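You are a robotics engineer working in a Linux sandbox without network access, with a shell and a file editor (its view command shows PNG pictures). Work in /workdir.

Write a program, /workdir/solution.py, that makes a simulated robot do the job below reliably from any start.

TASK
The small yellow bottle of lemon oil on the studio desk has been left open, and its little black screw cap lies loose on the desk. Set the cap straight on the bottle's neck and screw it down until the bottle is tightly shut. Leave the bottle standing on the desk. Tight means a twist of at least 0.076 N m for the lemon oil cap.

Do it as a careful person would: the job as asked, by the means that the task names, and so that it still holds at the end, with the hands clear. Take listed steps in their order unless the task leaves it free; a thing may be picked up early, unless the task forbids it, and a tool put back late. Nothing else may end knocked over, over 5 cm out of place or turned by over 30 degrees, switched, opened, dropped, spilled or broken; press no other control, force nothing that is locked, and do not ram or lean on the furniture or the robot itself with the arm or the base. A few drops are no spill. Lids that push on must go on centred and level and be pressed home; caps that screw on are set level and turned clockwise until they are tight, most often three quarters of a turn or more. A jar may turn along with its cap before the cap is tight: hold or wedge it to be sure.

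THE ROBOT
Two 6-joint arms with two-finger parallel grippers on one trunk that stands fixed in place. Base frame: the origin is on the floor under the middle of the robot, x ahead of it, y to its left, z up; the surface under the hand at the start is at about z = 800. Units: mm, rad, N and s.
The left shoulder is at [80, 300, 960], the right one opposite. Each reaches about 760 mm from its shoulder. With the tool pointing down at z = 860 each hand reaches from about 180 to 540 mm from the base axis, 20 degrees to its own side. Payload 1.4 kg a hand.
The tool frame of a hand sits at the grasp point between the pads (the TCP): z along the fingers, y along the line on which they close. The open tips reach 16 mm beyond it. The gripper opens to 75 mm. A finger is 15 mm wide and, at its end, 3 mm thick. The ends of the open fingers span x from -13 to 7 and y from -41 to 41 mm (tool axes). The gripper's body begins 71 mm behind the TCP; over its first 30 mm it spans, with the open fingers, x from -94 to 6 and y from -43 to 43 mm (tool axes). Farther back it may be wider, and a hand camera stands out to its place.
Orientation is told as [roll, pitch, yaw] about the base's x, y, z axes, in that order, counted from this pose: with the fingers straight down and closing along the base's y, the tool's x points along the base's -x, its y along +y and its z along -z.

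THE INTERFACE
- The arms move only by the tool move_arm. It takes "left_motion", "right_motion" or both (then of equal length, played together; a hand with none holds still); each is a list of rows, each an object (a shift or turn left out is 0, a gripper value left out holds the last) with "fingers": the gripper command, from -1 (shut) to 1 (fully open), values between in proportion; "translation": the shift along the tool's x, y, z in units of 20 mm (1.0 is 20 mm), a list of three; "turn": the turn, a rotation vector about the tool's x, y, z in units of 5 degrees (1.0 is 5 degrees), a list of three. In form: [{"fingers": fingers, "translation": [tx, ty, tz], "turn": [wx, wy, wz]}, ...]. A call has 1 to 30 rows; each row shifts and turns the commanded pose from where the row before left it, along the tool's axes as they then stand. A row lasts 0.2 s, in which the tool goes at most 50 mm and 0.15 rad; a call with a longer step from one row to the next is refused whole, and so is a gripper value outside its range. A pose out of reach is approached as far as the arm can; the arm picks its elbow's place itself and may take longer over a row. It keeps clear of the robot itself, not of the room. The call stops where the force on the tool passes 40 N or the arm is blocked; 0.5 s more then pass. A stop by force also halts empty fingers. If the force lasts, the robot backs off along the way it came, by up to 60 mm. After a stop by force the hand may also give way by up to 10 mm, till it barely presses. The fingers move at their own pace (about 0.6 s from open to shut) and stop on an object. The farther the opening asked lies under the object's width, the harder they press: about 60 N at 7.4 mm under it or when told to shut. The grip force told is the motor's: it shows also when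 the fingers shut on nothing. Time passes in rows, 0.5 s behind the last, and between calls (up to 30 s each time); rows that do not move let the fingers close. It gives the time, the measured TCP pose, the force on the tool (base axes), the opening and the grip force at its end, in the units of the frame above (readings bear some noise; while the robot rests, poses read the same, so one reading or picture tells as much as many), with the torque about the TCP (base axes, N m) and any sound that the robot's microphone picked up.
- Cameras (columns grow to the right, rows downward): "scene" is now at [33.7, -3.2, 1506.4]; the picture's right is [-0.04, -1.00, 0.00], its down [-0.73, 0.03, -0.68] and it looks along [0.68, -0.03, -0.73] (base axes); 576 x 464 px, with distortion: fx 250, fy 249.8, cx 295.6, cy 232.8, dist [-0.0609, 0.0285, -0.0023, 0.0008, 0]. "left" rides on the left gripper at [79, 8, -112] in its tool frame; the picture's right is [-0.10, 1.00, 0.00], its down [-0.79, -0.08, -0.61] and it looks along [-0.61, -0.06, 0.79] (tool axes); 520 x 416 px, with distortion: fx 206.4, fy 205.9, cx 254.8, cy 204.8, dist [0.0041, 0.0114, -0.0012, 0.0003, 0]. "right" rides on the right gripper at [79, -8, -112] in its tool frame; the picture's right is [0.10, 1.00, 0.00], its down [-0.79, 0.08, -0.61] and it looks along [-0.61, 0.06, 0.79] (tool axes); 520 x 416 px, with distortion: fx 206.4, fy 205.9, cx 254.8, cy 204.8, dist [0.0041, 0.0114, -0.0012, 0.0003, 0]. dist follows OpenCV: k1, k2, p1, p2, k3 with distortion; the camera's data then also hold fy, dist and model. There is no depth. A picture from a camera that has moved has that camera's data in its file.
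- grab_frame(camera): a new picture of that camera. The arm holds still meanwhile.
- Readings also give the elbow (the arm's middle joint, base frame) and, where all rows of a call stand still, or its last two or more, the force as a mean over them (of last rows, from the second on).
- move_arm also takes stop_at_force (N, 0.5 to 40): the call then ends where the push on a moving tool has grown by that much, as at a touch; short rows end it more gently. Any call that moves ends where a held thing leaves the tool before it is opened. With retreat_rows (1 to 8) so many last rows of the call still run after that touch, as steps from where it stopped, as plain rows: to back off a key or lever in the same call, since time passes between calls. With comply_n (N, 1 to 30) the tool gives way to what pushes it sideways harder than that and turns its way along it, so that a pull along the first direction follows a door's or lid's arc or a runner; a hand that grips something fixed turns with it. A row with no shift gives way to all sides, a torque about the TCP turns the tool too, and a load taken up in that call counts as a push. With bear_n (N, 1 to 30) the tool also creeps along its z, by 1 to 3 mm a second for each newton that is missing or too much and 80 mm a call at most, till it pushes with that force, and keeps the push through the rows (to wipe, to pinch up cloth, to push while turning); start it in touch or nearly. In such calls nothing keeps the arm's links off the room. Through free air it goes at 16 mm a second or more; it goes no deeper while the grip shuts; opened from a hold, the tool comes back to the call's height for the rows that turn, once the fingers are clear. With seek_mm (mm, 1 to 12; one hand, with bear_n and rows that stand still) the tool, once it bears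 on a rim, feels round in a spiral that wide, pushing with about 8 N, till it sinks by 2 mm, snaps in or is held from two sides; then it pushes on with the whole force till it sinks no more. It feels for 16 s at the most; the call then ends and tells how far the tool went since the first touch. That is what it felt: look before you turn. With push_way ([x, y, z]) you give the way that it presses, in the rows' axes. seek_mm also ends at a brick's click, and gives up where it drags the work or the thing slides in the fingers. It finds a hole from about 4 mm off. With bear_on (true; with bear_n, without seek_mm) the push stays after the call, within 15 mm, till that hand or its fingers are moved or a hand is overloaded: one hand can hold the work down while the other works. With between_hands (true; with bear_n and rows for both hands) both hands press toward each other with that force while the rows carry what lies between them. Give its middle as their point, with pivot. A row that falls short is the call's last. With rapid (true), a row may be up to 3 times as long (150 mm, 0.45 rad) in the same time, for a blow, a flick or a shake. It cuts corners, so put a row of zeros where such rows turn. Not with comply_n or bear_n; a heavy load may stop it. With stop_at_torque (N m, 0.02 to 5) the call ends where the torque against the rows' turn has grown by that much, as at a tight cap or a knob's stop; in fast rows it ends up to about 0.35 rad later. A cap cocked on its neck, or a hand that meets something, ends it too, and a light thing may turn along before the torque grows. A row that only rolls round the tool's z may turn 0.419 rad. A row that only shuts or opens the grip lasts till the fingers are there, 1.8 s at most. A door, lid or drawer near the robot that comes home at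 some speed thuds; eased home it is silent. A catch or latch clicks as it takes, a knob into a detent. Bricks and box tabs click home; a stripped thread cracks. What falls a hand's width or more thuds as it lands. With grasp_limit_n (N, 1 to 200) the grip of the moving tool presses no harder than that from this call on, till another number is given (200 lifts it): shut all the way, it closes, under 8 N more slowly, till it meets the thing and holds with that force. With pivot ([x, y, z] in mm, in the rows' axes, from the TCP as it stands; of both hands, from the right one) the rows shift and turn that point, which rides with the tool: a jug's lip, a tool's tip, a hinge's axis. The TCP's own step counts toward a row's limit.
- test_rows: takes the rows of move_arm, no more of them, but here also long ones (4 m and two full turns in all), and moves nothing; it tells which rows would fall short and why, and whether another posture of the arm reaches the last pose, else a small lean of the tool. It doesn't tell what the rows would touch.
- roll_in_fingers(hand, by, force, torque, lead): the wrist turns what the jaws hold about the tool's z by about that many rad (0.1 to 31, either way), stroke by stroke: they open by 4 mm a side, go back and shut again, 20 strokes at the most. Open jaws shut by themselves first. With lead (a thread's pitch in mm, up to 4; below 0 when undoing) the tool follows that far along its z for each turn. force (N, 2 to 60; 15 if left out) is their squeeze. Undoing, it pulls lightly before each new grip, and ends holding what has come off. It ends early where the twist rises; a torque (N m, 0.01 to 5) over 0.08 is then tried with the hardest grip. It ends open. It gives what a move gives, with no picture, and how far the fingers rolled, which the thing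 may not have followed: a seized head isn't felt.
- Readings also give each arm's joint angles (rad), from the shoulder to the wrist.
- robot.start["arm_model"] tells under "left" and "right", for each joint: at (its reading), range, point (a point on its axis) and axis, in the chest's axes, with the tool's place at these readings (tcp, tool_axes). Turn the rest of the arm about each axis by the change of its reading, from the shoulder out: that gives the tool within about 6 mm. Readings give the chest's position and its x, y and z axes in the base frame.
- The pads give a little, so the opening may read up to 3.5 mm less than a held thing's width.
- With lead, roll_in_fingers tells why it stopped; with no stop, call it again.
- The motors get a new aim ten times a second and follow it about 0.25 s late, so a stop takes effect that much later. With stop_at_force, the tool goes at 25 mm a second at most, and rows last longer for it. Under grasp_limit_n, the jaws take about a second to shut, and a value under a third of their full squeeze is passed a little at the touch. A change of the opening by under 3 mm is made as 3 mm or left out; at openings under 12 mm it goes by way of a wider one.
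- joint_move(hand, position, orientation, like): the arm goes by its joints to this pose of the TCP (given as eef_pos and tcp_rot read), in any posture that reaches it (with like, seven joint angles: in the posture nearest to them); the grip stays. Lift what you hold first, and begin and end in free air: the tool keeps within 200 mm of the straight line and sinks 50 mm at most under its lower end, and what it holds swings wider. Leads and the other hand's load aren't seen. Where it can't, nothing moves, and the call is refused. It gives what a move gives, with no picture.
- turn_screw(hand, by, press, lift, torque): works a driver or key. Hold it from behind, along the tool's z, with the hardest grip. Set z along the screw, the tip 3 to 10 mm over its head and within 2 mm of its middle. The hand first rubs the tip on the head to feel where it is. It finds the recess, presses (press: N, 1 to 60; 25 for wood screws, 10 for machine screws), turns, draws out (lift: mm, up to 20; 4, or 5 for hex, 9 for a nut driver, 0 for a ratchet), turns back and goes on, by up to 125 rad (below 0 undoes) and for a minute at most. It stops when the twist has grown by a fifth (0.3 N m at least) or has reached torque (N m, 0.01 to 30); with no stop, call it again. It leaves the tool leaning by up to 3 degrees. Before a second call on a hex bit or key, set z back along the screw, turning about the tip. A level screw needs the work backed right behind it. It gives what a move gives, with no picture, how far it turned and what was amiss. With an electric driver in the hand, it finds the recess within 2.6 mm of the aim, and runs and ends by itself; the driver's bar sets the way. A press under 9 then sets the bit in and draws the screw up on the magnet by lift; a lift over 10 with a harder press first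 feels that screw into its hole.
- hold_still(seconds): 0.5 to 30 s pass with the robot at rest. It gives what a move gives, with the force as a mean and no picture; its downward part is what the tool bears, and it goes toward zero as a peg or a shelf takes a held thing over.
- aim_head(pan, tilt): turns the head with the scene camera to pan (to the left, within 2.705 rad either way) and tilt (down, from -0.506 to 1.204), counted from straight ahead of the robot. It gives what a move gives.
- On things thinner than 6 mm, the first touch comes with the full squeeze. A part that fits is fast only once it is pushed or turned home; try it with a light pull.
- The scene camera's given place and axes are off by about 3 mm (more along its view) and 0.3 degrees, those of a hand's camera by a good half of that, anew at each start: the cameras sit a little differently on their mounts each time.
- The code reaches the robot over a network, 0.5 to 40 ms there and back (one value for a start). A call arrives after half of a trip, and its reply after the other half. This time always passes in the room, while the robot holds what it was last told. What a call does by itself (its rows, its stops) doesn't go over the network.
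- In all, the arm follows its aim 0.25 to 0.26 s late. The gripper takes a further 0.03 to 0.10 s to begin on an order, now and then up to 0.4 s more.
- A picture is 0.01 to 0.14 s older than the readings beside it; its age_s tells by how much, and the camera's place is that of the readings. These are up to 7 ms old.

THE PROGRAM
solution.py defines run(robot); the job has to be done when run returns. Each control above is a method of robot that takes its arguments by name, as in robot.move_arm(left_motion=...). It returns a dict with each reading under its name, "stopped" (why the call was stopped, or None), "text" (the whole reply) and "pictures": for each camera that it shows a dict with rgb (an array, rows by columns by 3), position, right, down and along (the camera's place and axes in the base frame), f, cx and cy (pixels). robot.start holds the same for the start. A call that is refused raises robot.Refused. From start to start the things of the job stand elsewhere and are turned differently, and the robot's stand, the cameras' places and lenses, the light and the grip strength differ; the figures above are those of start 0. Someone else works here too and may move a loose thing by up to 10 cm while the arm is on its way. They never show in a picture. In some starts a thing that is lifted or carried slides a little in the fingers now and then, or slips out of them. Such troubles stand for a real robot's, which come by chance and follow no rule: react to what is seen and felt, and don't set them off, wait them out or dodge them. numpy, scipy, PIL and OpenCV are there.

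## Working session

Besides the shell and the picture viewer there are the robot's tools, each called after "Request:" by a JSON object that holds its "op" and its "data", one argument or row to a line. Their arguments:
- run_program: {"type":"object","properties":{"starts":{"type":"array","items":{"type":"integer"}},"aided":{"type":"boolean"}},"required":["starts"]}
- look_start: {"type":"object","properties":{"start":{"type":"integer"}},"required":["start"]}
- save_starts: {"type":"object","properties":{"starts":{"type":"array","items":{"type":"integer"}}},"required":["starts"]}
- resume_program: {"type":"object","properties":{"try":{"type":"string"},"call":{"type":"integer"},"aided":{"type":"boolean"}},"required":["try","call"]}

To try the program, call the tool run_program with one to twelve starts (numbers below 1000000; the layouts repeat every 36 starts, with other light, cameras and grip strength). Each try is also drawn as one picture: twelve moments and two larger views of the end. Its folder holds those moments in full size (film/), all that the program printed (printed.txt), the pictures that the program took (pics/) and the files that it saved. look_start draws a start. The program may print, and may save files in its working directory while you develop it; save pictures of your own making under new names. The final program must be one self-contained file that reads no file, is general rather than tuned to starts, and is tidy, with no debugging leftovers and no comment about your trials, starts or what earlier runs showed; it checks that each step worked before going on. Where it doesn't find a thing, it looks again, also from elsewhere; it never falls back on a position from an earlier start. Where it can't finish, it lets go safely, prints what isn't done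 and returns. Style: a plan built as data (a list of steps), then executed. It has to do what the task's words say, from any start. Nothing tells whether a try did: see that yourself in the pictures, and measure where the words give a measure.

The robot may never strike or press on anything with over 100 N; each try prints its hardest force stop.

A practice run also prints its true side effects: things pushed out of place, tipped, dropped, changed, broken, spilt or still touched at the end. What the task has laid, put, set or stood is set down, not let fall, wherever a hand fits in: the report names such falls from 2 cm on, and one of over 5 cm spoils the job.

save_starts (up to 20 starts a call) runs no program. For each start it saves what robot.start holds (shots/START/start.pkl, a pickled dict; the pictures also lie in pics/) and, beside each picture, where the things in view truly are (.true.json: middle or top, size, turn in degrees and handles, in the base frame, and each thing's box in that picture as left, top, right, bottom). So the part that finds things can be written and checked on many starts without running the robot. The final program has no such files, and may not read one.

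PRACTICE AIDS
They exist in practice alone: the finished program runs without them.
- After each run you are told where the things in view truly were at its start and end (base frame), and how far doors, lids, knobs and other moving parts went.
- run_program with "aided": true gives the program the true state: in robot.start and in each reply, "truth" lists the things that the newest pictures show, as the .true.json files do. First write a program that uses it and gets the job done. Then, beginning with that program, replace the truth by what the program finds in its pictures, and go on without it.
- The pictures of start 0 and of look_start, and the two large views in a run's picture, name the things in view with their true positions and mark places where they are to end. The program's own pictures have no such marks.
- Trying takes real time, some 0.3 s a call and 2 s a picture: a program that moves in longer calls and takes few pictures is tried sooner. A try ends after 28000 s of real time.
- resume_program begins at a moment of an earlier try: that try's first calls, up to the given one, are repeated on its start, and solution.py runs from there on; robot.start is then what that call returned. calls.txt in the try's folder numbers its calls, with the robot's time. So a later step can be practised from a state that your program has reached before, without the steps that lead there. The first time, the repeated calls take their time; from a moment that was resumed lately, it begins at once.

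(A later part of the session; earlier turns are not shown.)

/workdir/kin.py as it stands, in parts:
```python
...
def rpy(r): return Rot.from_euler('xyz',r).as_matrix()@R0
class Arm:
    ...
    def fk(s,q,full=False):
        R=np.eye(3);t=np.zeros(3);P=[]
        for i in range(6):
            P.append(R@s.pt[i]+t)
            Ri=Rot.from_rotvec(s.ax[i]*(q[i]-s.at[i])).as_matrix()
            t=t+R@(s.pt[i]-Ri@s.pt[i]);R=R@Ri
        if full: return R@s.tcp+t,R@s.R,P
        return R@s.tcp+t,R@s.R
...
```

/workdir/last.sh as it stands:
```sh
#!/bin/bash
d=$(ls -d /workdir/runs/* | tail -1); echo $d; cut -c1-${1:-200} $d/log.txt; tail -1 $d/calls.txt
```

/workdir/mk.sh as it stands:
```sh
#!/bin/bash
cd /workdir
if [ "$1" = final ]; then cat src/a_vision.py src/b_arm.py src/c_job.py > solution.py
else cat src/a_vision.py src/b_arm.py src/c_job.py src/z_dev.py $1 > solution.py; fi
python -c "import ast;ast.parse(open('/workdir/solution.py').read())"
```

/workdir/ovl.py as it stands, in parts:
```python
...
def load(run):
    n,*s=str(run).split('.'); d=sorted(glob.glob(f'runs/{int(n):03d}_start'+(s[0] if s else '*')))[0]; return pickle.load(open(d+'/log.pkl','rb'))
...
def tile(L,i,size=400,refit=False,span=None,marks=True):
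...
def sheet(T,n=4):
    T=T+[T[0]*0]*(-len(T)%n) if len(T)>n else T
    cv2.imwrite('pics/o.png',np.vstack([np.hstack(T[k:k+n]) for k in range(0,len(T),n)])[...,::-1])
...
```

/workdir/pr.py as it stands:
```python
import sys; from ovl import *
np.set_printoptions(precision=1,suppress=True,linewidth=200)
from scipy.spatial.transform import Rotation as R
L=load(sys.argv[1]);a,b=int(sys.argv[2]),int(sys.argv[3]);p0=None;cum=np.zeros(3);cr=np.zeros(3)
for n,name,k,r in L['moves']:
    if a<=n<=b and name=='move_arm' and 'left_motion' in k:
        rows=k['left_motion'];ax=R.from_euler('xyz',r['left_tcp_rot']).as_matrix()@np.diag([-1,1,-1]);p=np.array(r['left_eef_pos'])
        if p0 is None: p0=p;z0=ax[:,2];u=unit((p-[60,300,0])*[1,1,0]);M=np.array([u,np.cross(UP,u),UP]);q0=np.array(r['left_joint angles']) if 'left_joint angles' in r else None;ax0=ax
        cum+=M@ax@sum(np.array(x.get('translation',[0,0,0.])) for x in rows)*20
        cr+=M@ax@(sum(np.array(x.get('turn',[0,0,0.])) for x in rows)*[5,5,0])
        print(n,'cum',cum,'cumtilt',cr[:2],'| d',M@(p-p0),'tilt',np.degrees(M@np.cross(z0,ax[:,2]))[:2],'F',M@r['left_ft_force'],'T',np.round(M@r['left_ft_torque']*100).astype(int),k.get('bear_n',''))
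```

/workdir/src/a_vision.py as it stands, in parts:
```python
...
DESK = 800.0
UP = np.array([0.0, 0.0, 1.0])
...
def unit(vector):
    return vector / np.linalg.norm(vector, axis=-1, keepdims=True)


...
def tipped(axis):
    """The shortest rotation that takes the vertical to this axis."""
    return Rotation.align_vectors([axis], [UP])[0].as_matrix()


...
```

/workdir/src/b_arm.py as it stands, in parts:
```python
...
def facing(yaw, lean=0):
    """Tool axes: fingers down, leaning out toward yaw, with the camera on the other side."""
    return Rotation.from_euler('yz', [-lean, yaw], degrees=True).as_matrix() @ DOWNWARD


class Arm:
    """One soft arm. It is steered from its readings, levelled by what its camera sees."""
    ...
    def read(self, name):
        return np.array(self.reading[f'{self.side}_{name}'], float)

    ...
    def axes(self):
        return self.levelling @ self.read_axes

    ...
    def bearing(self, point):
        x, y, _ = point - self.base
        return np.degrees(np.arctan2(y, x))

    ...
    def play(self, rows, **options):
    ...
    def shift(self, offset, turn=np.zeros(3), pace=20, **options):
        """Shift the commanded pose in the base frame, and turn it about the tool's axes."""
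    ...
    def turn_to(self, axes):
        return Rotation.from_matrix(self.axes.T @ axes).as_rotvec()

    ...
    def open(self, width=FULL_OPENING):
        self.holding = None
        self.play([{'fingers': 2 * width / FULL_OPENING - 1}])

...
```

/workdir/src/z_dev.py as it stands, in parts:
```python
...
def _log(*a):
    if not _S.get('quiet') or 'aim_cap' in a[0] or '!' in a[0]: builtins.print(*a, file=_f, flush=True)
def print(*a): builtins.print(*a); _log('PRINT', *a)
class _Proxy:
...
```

```bash
cd /workdir; python pr.py 24 363 381 | cut -c1-170; grep -nE "==|grip|stroke|PRINT" runs/025_start27/log.txt | sed -n 5,22p | cut -c1-190;
```

```text
363 cum [0. 0. 0.] cumtilt [0. 0.] | d [0. 0. 0.] tilt [0. 0.] F [-0.1 -0.3  1.3] T [ 1 -8  0] 
364 cum [0. 0. 0.] cumtilt [0. 0.] | d [-1.5 -1.3 -2.8] tilt [-1.2 -2.2] F [-1.2  1.2 23.4] T [30 89 -2] 25
365 cum [ 0.8  0.6 -0. ] cumtilt [1.2 2.1] | d [ 0.3 -1.5 -3.4] tilt [-1.2 -0.8] F [-5.3  1.7 21.2] T [30 49  9] 25
366 cum [ 0.7  1.4 -0. ] cumtilt [2.4 2.7] | d [ 0.4 -2.  -3.5] tilt [-0.8 -0.4] F [-6.2  3.1 20.7] T [-15  30   3] 25
367 cum [ 0.6  2.4 -0. ] cumtilt [3.2 3. ] | d [ 0.4 -2.1 -3.7] tilt [-0.7 -0.3] F [-6.3  2.4 22. ] T [-24  18   1] 25
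368 cum [ 0.4  3.4 -0. ] cumtilt [3.9 3.2] | d [ 0.4 -2.1 -3.8] tilt [-0.6 -0.2] F [-4.5  2.3 21.7] T [-20  27   5] 25
369 cum [0.3 4.5 0. ] cumtilt [4.5 3.3] | d [ 0.4 -2.4 -3.8] tilt [-0.4 -0.2] F [-4.6  2.  23.7] T [-27  36   3] 25
370 cum [0.1 5.7 0. ] cumtilt [4.8 3.4] | d [ 0.4 -2.2 -4. ] tilt [-0.3 -0.3] F [-4.6  1.7 22.9] T [-24  36   4] 25
371 cum [-0.   6.8  0. ] cumtilt [5.1 3.6] | d [ 0.6 -2.2 -4.2] tilt [-0.2  0.1] F [-5.3  2.6 23.8] T [-34  15   6] 25
372 cum [-0.2  7.9  0. ] cumtilt [5.3 3.5] | d [ 0.4 -2.5 -4.2] tilt [-0.1 -0.2] F [-3.8  1.9 25.4] T [-41  50   7] 25
373 cum [-0.4  9.2  0. ] cumtilt [5.3 3.6] | d [ 0.7 -2.6 -4.4] tilt [-0.2 -0.1] F [-4.3  1.5 23.8] T [-22  35  12] 25
374 cum [-0.6 10.5  0. ] cumtilt [5.5 3.7] | d [ 0.7 -2.6 -4.4] tilt [-0.1 -0. ] F [-1.3  1.7 25.5] T [-28  43  14] 25
375 cum [-0.9 11.8  0. ] cumtilt [5.6 3.6] | d [ 0.4 -2.5 -4.5] tilt [-0.3 -0.4] F [-1.7  0.5 25. ] T [-13  63  16] 25
376 cum [-1.  13.1  0. ] cumtilt [5.9 3.9] | d [ 0.6 -2.5 -4.6] tilt [-0.2  0. ] F [-4.2 -0.2 24.2] T [-30  21  12] 25
377 cum [-1.2 14.4  0. ] cumtilt [6.  3.8] | d [ 0.6 -2.2 -4.6] tilt [-0.2 -0.2] F [-1.  -0.7 26.2] T [-10  52  21] 25
378 cum [-1.4 15.5  0. ] cumtilt [6.2 3.9] | d [ 0.5 -2.4 -4.6] tilt [-0.1 -0.1] F [-2.1 -0.1 25.7] T [-24  54  16] 25
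379 cum [-1.6 16.7  0. ] cumtilt [6.3 3.9] | d [ 0.3 -2.7 -4.7] tilt [-0.  0.] F [-2.5 -0.9 24.3] T [-24  37  20] 25
380 cum [-1.6 16.7  0. ] cumtilt [6.3 3.9] | d [ 2.3 -3.  -1.8] tilt [1.4 1.4] F [-7.2 -1.5  5.6] T [-41 -18   2] 1
381 cum [-1.6 16.7  0. ] cumtilt [6.3 3.9] | d [  1.    7.6 -16.5] tilt [4.8 3.4] F [ 1.  -0.2  2.2] T [-8  7  2] 
25:  grip @71-72 left [529.3 -11.  817. ] w21.0 lev[0. 0.]
27:== pick the cap up @ 91
34:  grip @110-111 left [414.4  68.9 823.8] w21.0 lev[-1.   0.3]
35:== set the cap on the neck @ 111
62:== run the cap down @ 186
67:  grip @209-210 left [422.1 183.1 905.7] w20.8 lev[-1.1  0.6]
68:  stroke @186-219 0.015 Tz 9 4 6 7 2 6 -1 2 -5 -4 -6 1 1 3 2 2 0 *0 *1 *5 *10 *10 *7 *3 *5 3
73:  grip @242-243 left [423.9 184.7 905.3] w21.0 lev[-1.   0.6]
74:  stroke @219-252 0.032 Tz 6 4 4 2 5 2 1 -5 -5 6 -4 0 0 -1 2 -2 -3 *-3 *9 *7 *8 *10 *7 *8 *10 6
79:  grip @265-266 left [423.9 186.1 904.3] w21.0 lev[-1.   0.7]
80:  stroke @252-275 0.049 Tz *7 *8 *10 6 4 -5 -4 -1 3 5 5 3 1 5 -3 0 2 *2 *7 *11 *5 *10 *8 *9 *3 6
81:== tighten the cap @ 275
86:  grip @289-290 left [424.  187.7 904.5] w21.0 lev[-0.9  0.6]
87:  stroke @275-308 0.143 Tz 5 10 6 7 3 1 1 1 *-1 *8 *12 *10 *7 *1 *10 *10 *12 *9 *13 *17 *15 *21 *29 *23 *8 4
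88:== withdraw @ 308
101:PRINT Could not withdraw: the cap is not to be seen.
102:== look over the desk @ 334
111:== stand the bottle within upright reach @ 346
```

```bash
cd /workdir; cat > x1.py <<'EOF'

def mkarm(r, side, lev):
    a = Arm.__new__(Arm); a.robot, a.side, a.reading = r, side, r.start
    a.base = np.array([60, 300 if side == 'left' else -300, DESK]); a.holding = None
    a.levelling = tipped(unit(np.append(np.radians(lev), 1)))
    return a
def tru(r, arm, tag):
    t = {x['name'][10:]: x for x in r._r.grab_frame(camera='left')['truth'] if 'lemon' in x['name']}
    b, c = t.get('bottle'), t.get('cap')
    e = np.degrees(np.cross(-UP, arm.axes[:, 2]))[:2]
    _log(tag, arm.position, 'tilt', e, 'F', arm.read('ft_force'), 'T', np.round(arm.read('ft_torque') * 100), '| b', b and (b['centre'], b['tilt'], b['yaw']), 'c', c and (c['centre'], c['yaw']))
def run(robot):
    r = _Proxy(robot); arm = mkarm(r, 'left', [4.6, -0.9]); arm.play([{}])
    home = arm.bearing(np.array([349.6, 2.6, 0])); tru(r, arm, 'start')
    for press in (10, 18, 25, 25):
        arm.shift(np.zeros(3), arm.turn_to(facing(home + 98)), bear_n=press); arm.play([{}] * 5, bear_n=press); tru(r, arm, f'p{press}')
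    for i, roll in enumerate(np.arange(98 - 3.75, 22.9, -3.75)):
        arm.shift(np.zeros(3), arm.turn_to(facing(home + roll)), bear_n=25)
        if i % 2: tru(r, arm, f'r{roll:.0f}')
    for press in (18, 12, 6, 1, 1):
        arm.shift(np.zeros(3), arm.turn_to(facing(home + roll)), bear_n=press); arm.play([{}] * 4, bear_n=press); tru(r, arm, f'p{press}')
    arm.open(48); tru(r, arm, 'open')
    pickle.dump(_L, open('log.pkl', 'wb'))
EOF
./mk.sh x1.py; sed -n 316,322p runs/025_start5/calls.txt | cut -c1-150
```

```text
316 275.0 s move_arm
317 275.8 s move_arm
318 276.5 s move_arm
319 278.1 s move_arm
320 281.8 s move_arm
321 282.6 s move_arm
322 283.3 s move_arm
```

Request:
{"op": "resume_program", "data": {
  "try": "025_start5",
  "call": 319,
  "aided": true
}}

```text
start 5: the program ran to its end; ended at 316 s after 61 calls; force stops 0; side effects: none; picture: runs/026_start5/film.png
truly, at the start (base frame, mm): lemon oil bottle middle [401.0, -48.0, 852.0], turned 168.0 degrees; headphones middle [471.0, 295.0, 842.0], turned -70.0 degrees; headphone lead middle [445.0, 473.0, 808.0]; left control key middle [317.0, 186.0, 678.0], slid to -0.0 (shut 0.0, open 2.0); microphone boom middle [465.0, -405.0, 1027.0], turned to -0.0 degrees (shut -5.0, open 45.0); left alt key middle [317.0, 157.0, 678.0], slid to -0.0 (shut 0.0, open 2.0); right arrow key middle [317.0, -141.0, 678.0], slid to -0.0 (shut 0.0, open 2.0); function key middle [317.0, 132.0, 678.0], slid to -0.0 (shut 0.0, open 2.0); down arrow key middle [317.0, -122.0, 678.0], slid to -0.0 (shut 0.0, open 2.0); left arrow key middle [317.0, -102.0, 678.0], slid to -0.0 (shut 0.0, open 2.0); space bar middle [317.0, 60.0, 678.0], slid to -0.0 (shut 0.0, open 2.0); gate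 pedal footswitch middle [616.0, -242.0, 847.0], slid to -0.0 (shut 0.0, open 4.0); lemon oil cap middle [480.0, 40.0, 811.0], turned -90.0 degrees; right control key middle [317.0, -46.0, 678.0], slid to -0.0 (shut 0.0, open 2.0); right alt key middle [317.0, -16.0, 678.0], slid to -0.0 (shut 0.0, open 2.0); gate pedal middle [650.0, -245.0, 820.0], turned -95.0 degrees
truly, at the end (base frame, mm): lemon oil bottle middle [357.0, 7.0, 852.0], turned 140.0 degrees; lemon oil cap middle [357.0, 7.0, 897.0], turned 49.0 degrees; right alt key middle [317.0, -16.0, 678.0], slid to -0.0 (shut 0.0, open 2.0); space bar middle [317.0, 60.0, 678.0], slid to -0.0 (shut 0.0, open 2.0); right control key middle [317.0, -46.0, 678.0], slid to -0.0 (shut 0.0, open 2.0); computer keyboard middle [359.0, 20.0, 667.0], turned -90.0 degrees; left arrow key middle [317.0, -102.0, 678.0], slid to -0.0 (shut 0.0, open 2.0); function key middle [317.0, 132.0, 678.0], slid to -0.0 (shut 0.0, open 2.0); down arrow key middle [317.0, -122.0, 678.0], slid to -0.0 (shut 0.0, open 2.0); microphone boom middle [465.0, -405.0, 1027.0], turned to -0.0 degrees (shut -5.0, open 45.0); left alt key middle [317.0, 157.0, 678.0], slid to -0.0 (shut 0.0, open 2.0); right arrow key middle [317.0, -141.0, 678.0], slid to -0.0 (shut 0.0, open 2.0); left control key middle [317.0, 186.0, 678.0], slid to -0.0 (shut 0.0, open 2.0); headphones middle [471.0, 295.0, 842.0], turned -70.0 degrees; keyboard tray middle [550.0, -62.0, 649.0], slid to 0.0 (shut 0.0, open 260.0); pick box middle [670.0, -85.0, 823.0], turned -78.0 degrees
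truly, parts that move: left control key slides from 0 (shut) to 2 (open) mm: -0 at the start, -0 to -0 on the way, -0 at the end; microphone boom turns from -5 (shut) to 45 (open) degrees: -0 at the start, -0 to -0 on the way, -0 at the end; left alt key slides from 0 (shut) to 2 (open) mm: -0 at the start, -0 to -0 on the way, -0 at the end; right arrow key slides from 0 (shut) to 2 (open) mm: -0 at the start, -0 to -0 on the way, -0 at the end; function key slides from 0 (shut) to 2 (open) mm: -0 at the start, -0 to -0 on the way, -0 at the end; down arrow key slides from 0 (shut) to 2 (open) mm: -0 at the start, -0 to -0 on the way, -0 at the end; left arrow key slides from 0 (shut) to 2 (open) mm: -0 at the start, -0 to -0 on the way, -0 at the end; space bar slides from 0 (shut) to 2 (open) mm: -0 at the start, -0 to -0 on the way, -0 at the end
```

```bash
cd /workdir; ./last.sh
```

```text
/workdir/runs/026_start5
start [349.5   2.6 913.7] tilt [ 0.2 -0.1] F [-0.3 -1.2 -0.6] T [ 0.  4. -3.] | b ([353.0, 19.0, 852.0], 0, 171.0) c ([353.0, 19.0, 897.0], 124.0)
p10 [349.9   3.4 912.6] tilt [-0.4 -0.4] F [ 2.  -1.8  8.1] T [38. 17. -2.] | b ([353.0, 19.0, 852.0], 0, 171.0) c ([353.0, 19.0, 897.0], 124.0)
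p18 [349.9   3.  911.6] tilt [-0.8 -0.2] F [ 2.5 -0.9 16. ] T [67. 33.  2.] | b ([353.0, 19.0, 852.0], 0, 171.0) c ([353.0, 19.0, 897.0], 124.0)
p25 [349.6   2.5 910.3] tilt [-1.2 -0.2] F [ 0.4  1.2 22.2] T [88. 52.  3.] | b ([353.0, 19.0, 852.0], 0, 171.0) c ([353.0, 19.0, 897.0], 124.0)
p25 [350.2   2.5 909.8] tilt [-0.9  0.2] F [-0.8  3.1 24.1] T [65. 32.  3.] | b ([353.0, 18.0, 852.0], 0, 171.0) c ([353.0, 18.0, 897.0], 124.0)
r90 [349.9   2.4 909.2] tilt [-0.5  0.3] F [-3.9  7.9 23. ] T [22. 28.  7.] | b ([353.0, 18.0, 852.0], 0, 171.0) c ([353.0, 18.0, 897.0], 117.0)
r83 [350.    2.3 909. ] tilt [-0.1 -0. ] F [-0.9  4.9 23.8] T [18. 54.  2.] | b ([353.0, 18.0, 852.0], 0, 171.0) c ([353.0, 18.0, 897.0], 109.0)
r76 [350.3   2.1 908.7] tilt [-0.  0.] F [-1.3  7.7 24.2] T [12. 54.  0.] | b ([353.0, 18.0, 852.0], 0, 170.0) c ([353.0, 18.0, 897.0], 102.0)
r68 [351.2   2.  908.5] tilt [-0.1 -0.1] F [ 1.7  2.2 25.6] T [23. 59.  7.] | b ([354.0, 17.0, 852.0], 0, 169.0) c ([354.0, 17.0, 897.0], 94.0)
r60 [352.3   1.8 907.8] tilt [-0.1  0.1] F [-2.4  7.4 24.1] T [ 0. 46.  8.] | b ([354.0, 16.0, 852.0], 0, 166.0) c ([354.0, 16.0, 897.0], 87.0)
r53 [353.   -0.5 908.1] tilt [-0.4 -0.3] F [ 0.1  4.1 24.4] T [26. 73.  8.] | b ([355.0, 14.0, 852.0], 0, 160.0) c ([355.0, 14.0, 897.0], 80.0)
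r46 [353.8  -2.3 907.9] tilt [ 0.  -0.3] F [-1.8  4.6 25.3] T [-2. 63.  8.] | b ([355.0, 12.0, 852.0], 0, 156.0) c ([355.0, 12.0, 897.0], 72.0)
r38 [355.5  -3.3 907.6] tilt [-0.4 -0.2] F [-2.1  4.2 24.3] T [10. 58. 14.] | b ([356.0, 11.0, 852.0], 0, 152.0) c ([356.0, 11.0, 897.0], 64.0)
r30 [355.5  -4.2 907. ] tilt [-0.2  0. ] F [ 1.9  1.5 25.8] T [ 4. 63. 10.] | b ([356.0, 10.0, 852.0], 0, 149.0) c ([356.0, 10.0, 897.0], 57.0)
r23 [356.5  -7.3 907.7] tilt [-0.3 -0.3] F [-1.7  3.2 24.6] T [-13.  58.  15.] | b ([357.0, 7.0, 852.0], 0, 141.0) c ([356.0, 7.0, 897.0], 50.0)
p18 [356.8  -7.6 908. ] tilt [0.1 0.1] F [-2.5  5.3 21. ] T [-34.  33.   6.] | b ([357.0, 7.0, 852.0], 0, 141.0) c ([357.0, 7.0, 897.0], 49.0)
p12 [357.1  -8.7 908.7] tilt [ 0.4 -0. ] F [-1.   2.9 19. ] T [-35.  27.   6.] | b ([357.0, 6.0, 852.0], 1, 140.0) c ([357.0, 6.0, 897.0], 49.0)
p6 [356.9  -9.7 909.7] tilt [ 0.8 -0.2] F [-4.   5.2 12.5] T [-32.  31.  -3.] | b ([357.0, 6.0, 852.0], 1, 140.0) c ([357.0, 5.0, 897.0], 49.0)
p1 [357.1  -9.7 910.5] tilt [1.  0.2] F [-3.8  5.7  8.6] T [-30.   7. -13.] | b ([357.0, 6.0, 852.0], 1, 140.0) c ([357.0, 5.0, 897.0], 49.0)
p1 [357.3  -9.2 911. ] tilt [ 1.  -0.1] F [ 2.8 -2.3  8.1] T [-15.  10.  -6.] | b ([357.0, 6.0, 852.0], 1, 140.0) c ([357.0, 5.0, 897.0], 49.0)
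open [354.9  -3.3 897.1] tilt [3.4 1. ] F [0.1 0.1 1.7] T [ 0. 10. -6.] | b ([357.0, 7.0, 852.0], 0, 140.0) c ([357.0, 7.0, 897.0], 49.0)
380 316.1 s grab_frame
```

```bash
cd /workdir; cat > stiff.py <<'EOF'
import sys; from ovl import *
import kin
np.set_printoptions(precision=2,suppress=True,linewidth=200)
from scipy.spatial.transform import Rotation as R
def jac(A,q):
    p,Rt=A.fk(q);J=np.zeros((6,6))
    for i in range(6):
        d=np.zeros(6);d[i]=1e-5;p2,R2=A.fk(q+d);J[:3,i]=(p2-p)/1e-5/1000;J[3:,i]=R.from_matrix(R2@Rt.T).as_rotvec()/1e-5
    return J
for run,st in (('24',13),('25.5',5),('25.0',0),('25.27',27),('25.21',21)):
  S=pickle.load(open(f'shots/{st}/start.pkl','rb'));L=load(run)
  for s in ('left','right'):
    A=kin.Arm(S,s);prev=None;X=[];Y=[]
    for n,name,k,r in L['moves']:
        if name!='move_arm': continue
        q=np.array(r[s+'_joint angles'])[A.idx];W=np.r_[r[s+'_ft_force'],r[s+'_ft_torque']];J=jac(A,q);tau=-J.T@W
        if s+'_motion' in k and prev is not None and 'bear_n' not in k and not r['stopped'] and 'reach' not in r['text']:
            rows=k[s+'_motion'];ax=kin.rpy(r[s+'_tcp_rot'])
            d=np.r_[ax@sum(np.array(x.get('translation',[0,0,0.])) for x in rows)*.02,ax@np.radians(sum(np.array(x.get('turn',[0,0,0.])) for x in rows)*5)]
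            if np.linalg.norm(d[:3])<.016 and np.linalg.norm(d[3:])<.06:
                X.append(np.linalg.solve(J,d)-(q-prev[0]));Y.append(tau-prev[1])
        prev=q,tau
    X,Y=np.array(X),np.array(Y)
    if len(X)>5: print(run,s,len(X),'K',(X*Y).sum(0)/(X*X).sum(0),'corr',(X*Y).sum(0)/np.sqrt((X*X).sum(0)*(Y*Y).sum(0)))
print(S['arm_model']['left'])
EOF
python stiff.py
```

```text
24 left 208 K [-10.59  31.11  77.69   3.64   7.84   4.92] corr [-0.04  0.34  0.35  0.02  0.31  0.09]
24 right 26 K [-29.24  79.94 100.44 -19.3   -1.57  16.71] corr [-0.11  0.85  0.51 -0.29 -0.02  0.44]
25.5 left 325 K [20.71 38.33 98.57 10.98  4.4  -2.76] corr [ 0.12  0.43  0.42  0.06  0.14 -0.07]
25.5 right 28 K [  1.31  81.45 120.75  -8.84  -7.35  -1.48] corr [ 0.01  0.69  0.6  -0.13 -0.12 -0.05]
25.0 left 161 K [-21.41  38.2  115.35   2.87   6.29   1.67] corr [-0.1   0.33  0.43  0.02  0.24  0.04]
25.0 right 16 K [ 10.61  88.67 151.71 -35.82 -10.83  30.9 ] corr [ 0.03  0.72  0.66 -0.38 -0.11  0.47]
25.27 left 184 K [ 21.3   40.96 114.34 -15.62   6.86   3.19] corr [ 0.09  0.4   0.47 -0.09  0.26  0.08]
25.27 right 26 K [-29.08 100.18 266.29  -8.8   11.99  -3.46] corr [-0.13  0.76  0.7  -0.12  0.22 -0.15]
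25.21 left 57 K [39.03 49.85 62.39  2.52 10.39 -2.64] corr [ 0.3   0.39  0.35  0.02  0.26 -0.07]
25.21 right 51 K [37.34 61.37 45.94 19.19  2.17 -2.06] corr [ 0.13  0.43  0.2   0.14  0.06 -0.06]
{'at': [-0.00559, 0.13806, 0.0, 2.0642, 0.93899, 1.56469, -0.00436], 'range': [[-2.58309, 3.01942], [-1.53589, 2.05949], [0.0, 0.0], [0.03491, 3.05433], [-1.53589, 1.53589], [0.03491, 3.10669], [-2.05949, 2.05949]], 'point': [[60.0, 300.0, -40.9], [80.0, 300.1, 0.0], [80.0, 300.1, 0.0], [116.3, 300.3, 261.5], [349.5, 301.6, 165.3], [389.0, 301.9, 91.3], [349.5, 301.4, 56.0]], 'axis': [[0.0, 0.0, -1.0], [-0.0056, 1.0, 0.0], [0.0, 0.0, 0.0], [-0.0056, 1.0, 0.0], [-0.0056, 1.0, 0.0], [1.0, 0.0056, 0.0003], [-0.0004, 0.0061, 1.0]], 'slides': [False, False, False, False, False, False, False], 'tcp': [305.6, 300.6, -75.0], 'tool_axes': [[-1.0, -0.0013, -0.0003], [-0.0013, 1.0, -0.0061], [0.0004, -0.0061, -1.0]]}
```

```bash
cd /workdir; cat > x1.py <<'EOF'

def mkarm(r, side, lev):
    a = Arm.__new__(Arm); a.robot, a.side, a.reading = r, side, r.start
    a.base = np.array([60, 300 if side == 'left' else -300, DESK]); a.holding = None
    a.levelling = tipped(unit(np.append(np.radians(lev), 1)))
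    a.model = r.start.get('arm_model', {}).get(side) or MODEL
    return a
MODEL = {'at': [-0.00559, 0.13806, 0.0, 2.0642, 0.93899, 1.56469, -0.00436], 'point': [[60.0, 300.0, -40.9], [80.0, 300.1, 0.0], [80.0, 300.1, 0.0], [116.3, 300.3, 261.5], [349.5, 301.6, 165.3], [389.0, 301.9, 91.3], [349.5, 301.4, 56.0]], 'axis': [[0.0, 0.0, -1.0], [-0.0056, 1.0, 0.0], [0.0, 0.0, 0.0], [-0.0056, 1.0, 0.0], [-0.0056, 1.0, 0.0], [1.0, 0.0056, 0.0003], [-0.0004, 0.0061, 1.0]], 'tcp': [305.6, 300.6, -75.0]}
STIFFNESS = np.array([80, 80, 80, 80, 10, 10, 10.])
def compliance(self):
    turn, shift, joints = np.eye(3), np.zeros(3), []
    for point, axis, change in zip(self.model['point'], self.model['axis'], self.read('joint angles') - self.model['at']):
        point, axis = turn @ point + shift, turn @ axis
        joints.append((point, axis))
        step = Rotation.from_rotvec(axis * change).as_matrix()
        turn, shift = step @ turn, point + step @ (shift - point)
    tcp = turn @ self.model['tcp'] + shift
    J = np.array([[*np.cross(axis, tcp - point) / 1000, *axis] for point, axis in joints])
    return J.T / STIFFNESS @ J
def press(self, force, roll=0, gain=.5):
    want = np.append(force * UP @ self.levelling, np.zeros(3))
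    excess = np.append(self.read('ft_force'), self.read('ft_torque')) - want
    excess[5] = 0
    d = gain * compliance(self) @ excess
    self.shift(1000 * d[:3], d[3:] @ self.read_axes + np.radians([0, 0, roll]))
def tru(r, arm, tag):
    t = {x['name'][10:]: x for x in r._r.grab_frame(camera='left')['truth'] if 'lemon' in x['name']}
    b, c = t.get('bottle'), t.get('cap')
    e = np.degrees(np.cross(-UP, arm.axes[:, 2]))[:2]
    _log(tag, arm.position, 'tilt', e, 'F', arm.read('ft_force'), 'T', np.round(arm.read('ft_torque') * 100), '| b', b and (*map(int,b['centre']), b['tilt'], b['yaw']), 'c', c and (*map(int,c['centre']), c['yaw']))
def run(robot):
    r = _Proxy(robot); arm = mkarm(r, 'left', [4.6, -0.9]); arm.play([{}])
    tru(r, arm, 'start')
    for f in (15, 25, 25, 25, 25):
        press(arm, f); tru(r, arm, f'p{f}')
    for i in range(20):
        press(arm, 25, 3.75)
        if i % 2: tru(r, arm, f'r{i}')
    for f in (10, 0, 0, 0, 0):
        press(arm, f); tru(r, arm, f'p{f}')
    arm.open(48); tru(r, arm, 'open')
    pickle.dump(_L, open('log.pkl', 'wb'))
EOF
./mk.sh x1.py
```

```text
(no output)
```

Request:
{"op": "resume_program", "data": {
  "try": "025_start5",
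  "call": 319,
  "aided": true
}}

```text
start 5: the program ran to its end; ended at 305 s after 54 calls; force stops 0; side effects: none; picture: runs/027_start5/film.png
truly, at the start (base frame, mm): lemon oil bottle middle [401.0, -48.0, 852.0], turned 168.0 degrees; headphones middle [471.0, 295.0, 842.0], turned -70.0 degrees; headphone lead middle [445.0, 473.0, 808.0]; left control key middle [317.0, 186.0, 678.0], slid to -0.0 (shut 0.0, open 2.0); microphone boom middle [465.0, -405.0, 1027.0], turned to -0.0 degrees (shut -5.0, open 45.0); left alt key middle [317.0, 157.0, 678.0], slid to -0.0 (shut 0.0, open 2.0); right arrow key middle [317.0, -141.0, 678.0], slid to -0.0 (shut 0.0, open 2.0); function key middle [317.0, 132.0, 678.0], slid to -0.0 (shut 0.0, open 2.0); down arrow key middle [317.0, -122.0, 678.0], slid to -0.0 (shut 0.0, open 2.0); left arrow key middle [317.0, -102.0, 678.0], slid to -0.0 (shut 0.0, open 2.0); space bar middle [317.0, 60.0, 678.0], slid to -0.0 (shut 0.0, open 2.0); gate pedal footswitch middle [616.0, -242.0, 847.0], slid to -0.0 (shut 0.0, open 4.0); lemon oil cap middle [480.0, 40.0, 811.0], turned -90.0 degrees; right control key middle [317.0, -46.0, 678.0], slid to -0.0 (shut 0.0, open 2.0); right alt key middle [317.0, -16.0, 678.0], slid to -0.0 (shut 0.0, open 2.0); gate pedal middle [650.0, -245.0, 820.0], turned -95.0 degrees
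truly, at the end (base frame, mm): lemon oil bottle middle [354.0, 23.0, 852.0], turned 154.0 degrees; lemon oil cap middle [354.0, 23.0, 897.0], turned 51.0 degrees; right alt key middle [317.0, -16.0, 678.0], slid to -0.0 (shut 0.0, open 2.0); space bar middle [317.0, 60.0, 678.0], slid to -0.0 (shut 0.0, open 2.0); computer keyboard middle [359.0, 20.0, 667.0], turned -90.0 degrees; right control key middle [317.0, -46.0, 678.0], slid to -0.0 (shut 0.0, open 2.0); function key middle [317.0, 132.0, 678.0], slid to -0.0 (shut 0.0, open 2.0); microphone boom middle [465.0, -405.0, 1027.0], turned to -0.0 degrees (shut -5.0, open 45.0); left arrow key middle [317.0, -102.0, 678.0], slid to -0.0 (shut 0.0, open 2.0); left alt key middle [317.0, 157.0, 678.0], slid to -0.0 (shut 0.0, open 2.0); down arrow key middle [317.0, -122.0, 678.0], slid to -0.0 (shut 0.0, open 2.0); right arrow key middle [317.0, -141.0, 678.0], slid to -0.0 (shut 0.0, open 2.0); headphones middle [471.0, 295.0, 842.0], turned -70.0 degrees; left control key middle [317.0, 186.0, 678.0], slid to -0.0 (shut 0.0, open 2.0); keyboard tray middle [550.0, -62.0, 649.0], slid to 0.0 (shut 0.0, open 260.0); pick box lid middle [670.0, -85.0, 849.0], turned -78.0 degrees
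truly, parts that move: left control key slides from 0 (shut) to 2 (open) mm: -0 at the start, -0 to -0 on the way, -0 at the end; microphone boom turns from -5 (shut) to 45 (open) degrees: -0 at the start, -0 to -0 on the way, -0 at the end; left alt key slides from 0 (shut) to 2 (open) mm: -0 at the start, -0 to -0 on the way, -0 at the end; right arrow key slides from 0 (shut) to 2 (open) mm: -0 at the start, -0 to -0 on the way, -0 at the end; function key slides from 0 (shut) to 2 (open) mm: -0 at the start, -0 to -0 on the way, -0 at the end; down arrow key slides from 0 (shut) to 2 (open) mm: -0 at the start, -0 to -0 on the way, -0 at the end; left arrow key slides from 0 (shut) to 2 (open) mm: -0 at the start, -0 to -0 on the way, -0 at the end; space bar slides from 0 (shut) to 2 (open) mm: -0 at the start, -0 to -0 on the way, -0 at the end
```

```bash
cd /workdir; ./last.sh
```

```text
/workdir/runs/027_start5
start [349.5   2.6 913.7] tilt [ 0.2 -0.1] F [-0.3 -1.2 -0.6] T [ 0.  4. -3.] | b (353, 19, 852, 0, 171.0) c (353, 19, 897, 124.0)
p15 [349.2   2.9 912.3] tilt [ 0.2 -0. ] F [-0.7  1.   4.5] T [ 8. 13. -2.] | b (353, 19, 852, 0, 171.0) c (353, 19, 897, 124.0)
p25 [349.3   4.5 910.2] tilt [0.5 0.3] F [-3.2  1.8 16.4] T [19. 26.  1.] | b (353, 19, 852, 0, 171.0) c (353, 19, 897, 124.0)
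p25 [346.6   5.8 908.5] tilt [0.8 1. ] F [ 0.2 -0.1 21.5] T [ 23.  22. -10.] | b (353, 19, 852, 0, 171.0) c (353, 19, 897, 124.0)
p25 [346.3   6.4 907.8] tilt [1.  1.1] F [-1.9 -1.  22. ] T [13. 17. -8.] | b (353, 19, 852, 0, 171.0) c (353, 19, 897, 124.0)
p25 [346.    6.1 907.7] tilt [1.  1.2] F [-1.2  0.9 22.5] T [  7.  10. -12.] | b (353, 19, 852, 0, 171.0) c (353, 19, 897, 124.0)
r1 [347.8   6.1 906.2] tilt [0.9 1. ] F [-3.2  1.3 24.6] T [ 6. 10.  8.] | b (353, 19, 852, 0, 171.0) c (353, 19, 897, 118.0)
r3 [346.7   7.4 906.1] tilt [1.  1.2] F [ 0.1 -1.8 25. ] T [3. 7. 4.] | b (353, 19, 852, 0, 171.0) c (353, 19, 897, 111.0)
r5 [350.1   6.4 907.4] tilt [0.5 0.7] F [-2.8  1.3 24. ] T [ 15. -14.   1.] | b (353, 19, 852, 0, 171.0) c (353, 19, 897, 103.0)
r7 [349.5   7.8 906. ] tilt [0.8 0.8] F [-3.2  2.2 25.1] T [-5. -5. -4.] | b (353, 19, 852, 0, 171.0) c (353, 19, 897, 96.0)
r9 [349.7   8.1 906.2] tilt [0.8 0.8] F [ 0.  -0.8 26.7] T [-30.   5.   5.] | b (353, 19, 852, 0, 171.0) c (353, 19, 897, 89.0)
r11 [350.5   8.3 906. ] tilt [0.6 0.8] F [-3.5  0.1 24.8] T [  5. -11.  18.] | b (353, 19, 852, 0, 171.0) c (353, 19, 897, 82.0)
r13 [350.5   8.5 905.8] tilt [0.6 0.8] F [-1.6 -0.4 25.4] T [-14.  10.  15.] | b (353, 19, 852, 0, 170.0) c (353, 19, 897, 75.0)
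r15 [351.    8.2 905.8] tilt [0.5 0.8] F [-2.4  1.  24.2] T [-23.   3.  17.] | b (353, 19, 852, 0, 169.0) c (353, 19, 897, 68.0)
r17 [352.7   8.  906.7] tilt [0.2 0.4] F [-1.9  1.5 23.9] T [-30.  11.  18.] | b (354, 21, 852, 0, 163.0) c (354, 21, 897, 60.0)
r19 [355.1   9.1 907.1] tilt [-0.   0.1] F [-2.8  3.4 25.7] T [-7. 26. 24.] | b (355, 22, 852, 0, 156.0) c (355, 22, 897, 53.0)
p10 [355.5  10.  908.6] tilt [-0.3 -0.1] F [-1.   1.  18.2] T [ 9. 31.  9.] | b (355, 22, 852, 0, 155.0) c (355, 22, 897, 53.0)
p0 [353.7   9.7 909.6] tilt [-0.2 -0. ] F [-0.8  0.2  9.3] T [-5. 16.  7.] | b (354, 22, 852, 0, 155.0) c (354, 22, 897, 52.0)
p0 [350.9  13.  910.8] tilt [0.4 0.7] F [-0.1  0.6  5.5] T [-22.  -3.   2.] | b (351, 26, 852, 1, 154.0) c (352, 26, 897, 52.0)
p0 [351.8  12.9 911.2] tilt [0.4 0.6] F [ 3.9 -4.7  4.5] T [-23.  -1.   2.] | b (351, 26, 852, 1, 154.0) c (352, 26, 897, 51.0)
p0 [355.1   8.8 911.3] tilt [-0.4 -0.2] F [-1.6  2.   1.4] T [-2.  1.  4.] | b (354, 23, 852, 0, 154.0) c (354, 22, 897, 51.0)
open [359.1   4.9 911.1] tilt [-1.3 -1.2] F [-1.9  1.4 -0.2] T [0. 6. 0.] | b (354, 23, 852, 0, 154.0) c (354, 23, 897, 51.0)
373 305.2 s grab_frame
```

```bash
cd /workdir; grep -nE "==|grip|lower|PRINT|!|pic" runs/025_start21/log.txt | cut -c1-150 | head -60
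```

```text
1:== look over the desk @ 0
2: pic0 @8 scene b[565, 72, 852] t0 y75 c[480, 90, 811] t0 y-90
5:== stand the bottle within upright reach @ 8
6: pic1 @16 right b[565, 72, 852] t0 y75 c[480, 90, 811] t0 y-90
8: pic2 @21 right b[565, 72, 852] t0 y75 c[480, 90, 811] t0 y-90
10:  grip @23-24 right [575.4  74.1 834.7] w43.0 lev[0. 0.]
11:PRINT Could not stand the bottle within upright reach: the right arm does not get to its place.
12:  lower @28-33 [571.2  71.2 837.4] F[ 2.7  0.6 -4.3]
13:   ! right hand out of reach, approached as far as the arm can: row 1 (row 1: the arm can't take that pose from this posture; short by 0.0 mm and 0
14:== look over the desk @ 34
15: pic3 @39 scene b[560, 66, 852] t0 y75 c[480, 90, 811] t0 y-90
18:== stand the bottle within upright reach @ 39
19: pic4 @46 right b[560, 66, 852] t0 y75 c[480, 90, 811] t0 y-90
21: pic5 @51 right b[560, 66, 852] t0 y75 c[480, 90, 811] t0 y-90
23:  grip @64-65 right [570.1  65.1 834.8] w43.4 lev[0. 0.]
24:  lower @73-81 [459.6 230.6 837.2] F[-4.3 -5.4  0.1]
25: pic6 @88 scene b[452, 230, 852] t0 y91 c[480, 90, 811] t0 y-90
28:== stand the cap within upright reach @ 88
29: pic7 @94 left b[452, 230, 852] t0 y91 c[480, 90, 811] t0 y-90
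30: pic8 @96 left b[452, 230, 852] t0 y91 c[480, 90, 811] t0 y-90
32: pic9 @100 left b[452, 230, 852] t0 y91 c[480, 90, 811] t0 y-90
34:  grip @102-103 left [482.6  92.1 818.9] w21.1 lev[0. 0.]
35:  lower @108-119 [429.5 114.6 818.2] F[0.6 0.3 3.9]
36:== pick the cap up @ 121
37: pic10 @126 left b[452, 230, 852] t0 y91 c[429, 115, 811] t0 y-90
39: pic11 @128 left b[452, 230, 852] t0 y91 c[429, 115, 811] t0 y-90
41: pic12 @134 left b[452, 230, 852] t0 y91 c[429, 115, 811] t0 y-90
43:  grip @136-137 left [429.2 113.5 818.5] w21.1 lev[0.3 3.3]
44:== set the cap on the neck @ 137
45: pic13 @143 left b[452, 230, 852] t0 y91 c[464, 252, 946] t2 y6
47: pic14 @147 left b[452, 230, 852] t0 y91 c[457, 244, 940] t1 y7
49:PRINT Could not set the cap on the neck: the cap does not sit well in the fingers.
50:== look over the desk @ 150
51: pic16 @155 scene b[452, 230, 852] t0 y91 c[291, 255, 952] t0 y-73
53:== stand the bottle within upright reach @ 155
54:== stand the cap within upright reach @ 155
55:== pick the cap up @ 155
56:== set the cap on the neck @ 155
57: pic17 @161 left b[452, 230, 852] t0 y91 c[457, 254, 948] t1 y7
59: pic18 @165 left b[452, 230, 852] t0 y91 c[456, 244, 936] t1 y7
61:PRINT Could not set the cap on the neck: the cap does not sit well in the fingers.
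62:== look over the desk @ 168
63: pic20 @173 scene b[452, 230, 852] t0 y91 c[292, 256, 953] t1 y-73
65:== stand the bottle within upright reach @ 173
66:== stand the cap within upright reach @ 173
67:== pick the cap up @ 173
68:== set the cap on the neck @ 173
69: pic21 @178 left b[452, 230, 852] t0 y91 c[456, 252, 945] t1 y6
71: pic22 @182 left b[452, 230, 852] t0 y91 c[455, 243, 936] t1 y7
73:PRINT Could not set the cap on the neck: the cap does not sit well in the fingers.
74:PRINT Not done.
```

```bash
cd /workdir; sed -n 45,49p runs/025_start21/log.txt | cut -c1-150; python - <<'EOF'
from ovl import *
L=load('25.21')
i=[k for k,F in enumerate(L['fits']) if F['pic']==15][0]
print(i,L['fits'][i]['q'])
sheet([tile(L,i,span=300,marks=False),tile(L,i),tile(L,i,marks=False)])
EOF
```

```text
 pic13 @143 left b[452, 230, 852] t0 y91 c[464, 252, 946] t2 y6
    fit15 bottle [448.3 231.6 791.6] ax[1.7 0.4] q0.95
 pic14 @147 left b[452, 230, 852] t0 y91 c[457, 244, 940] t1 y7
    fit16 bottle [452.4 231.  791.7] ax[ 0.1 -0.2] q0.92
PRINT Could not set the cap on the neck: the cap does not sit well in the fingers.
17 0.42105263157894735
```

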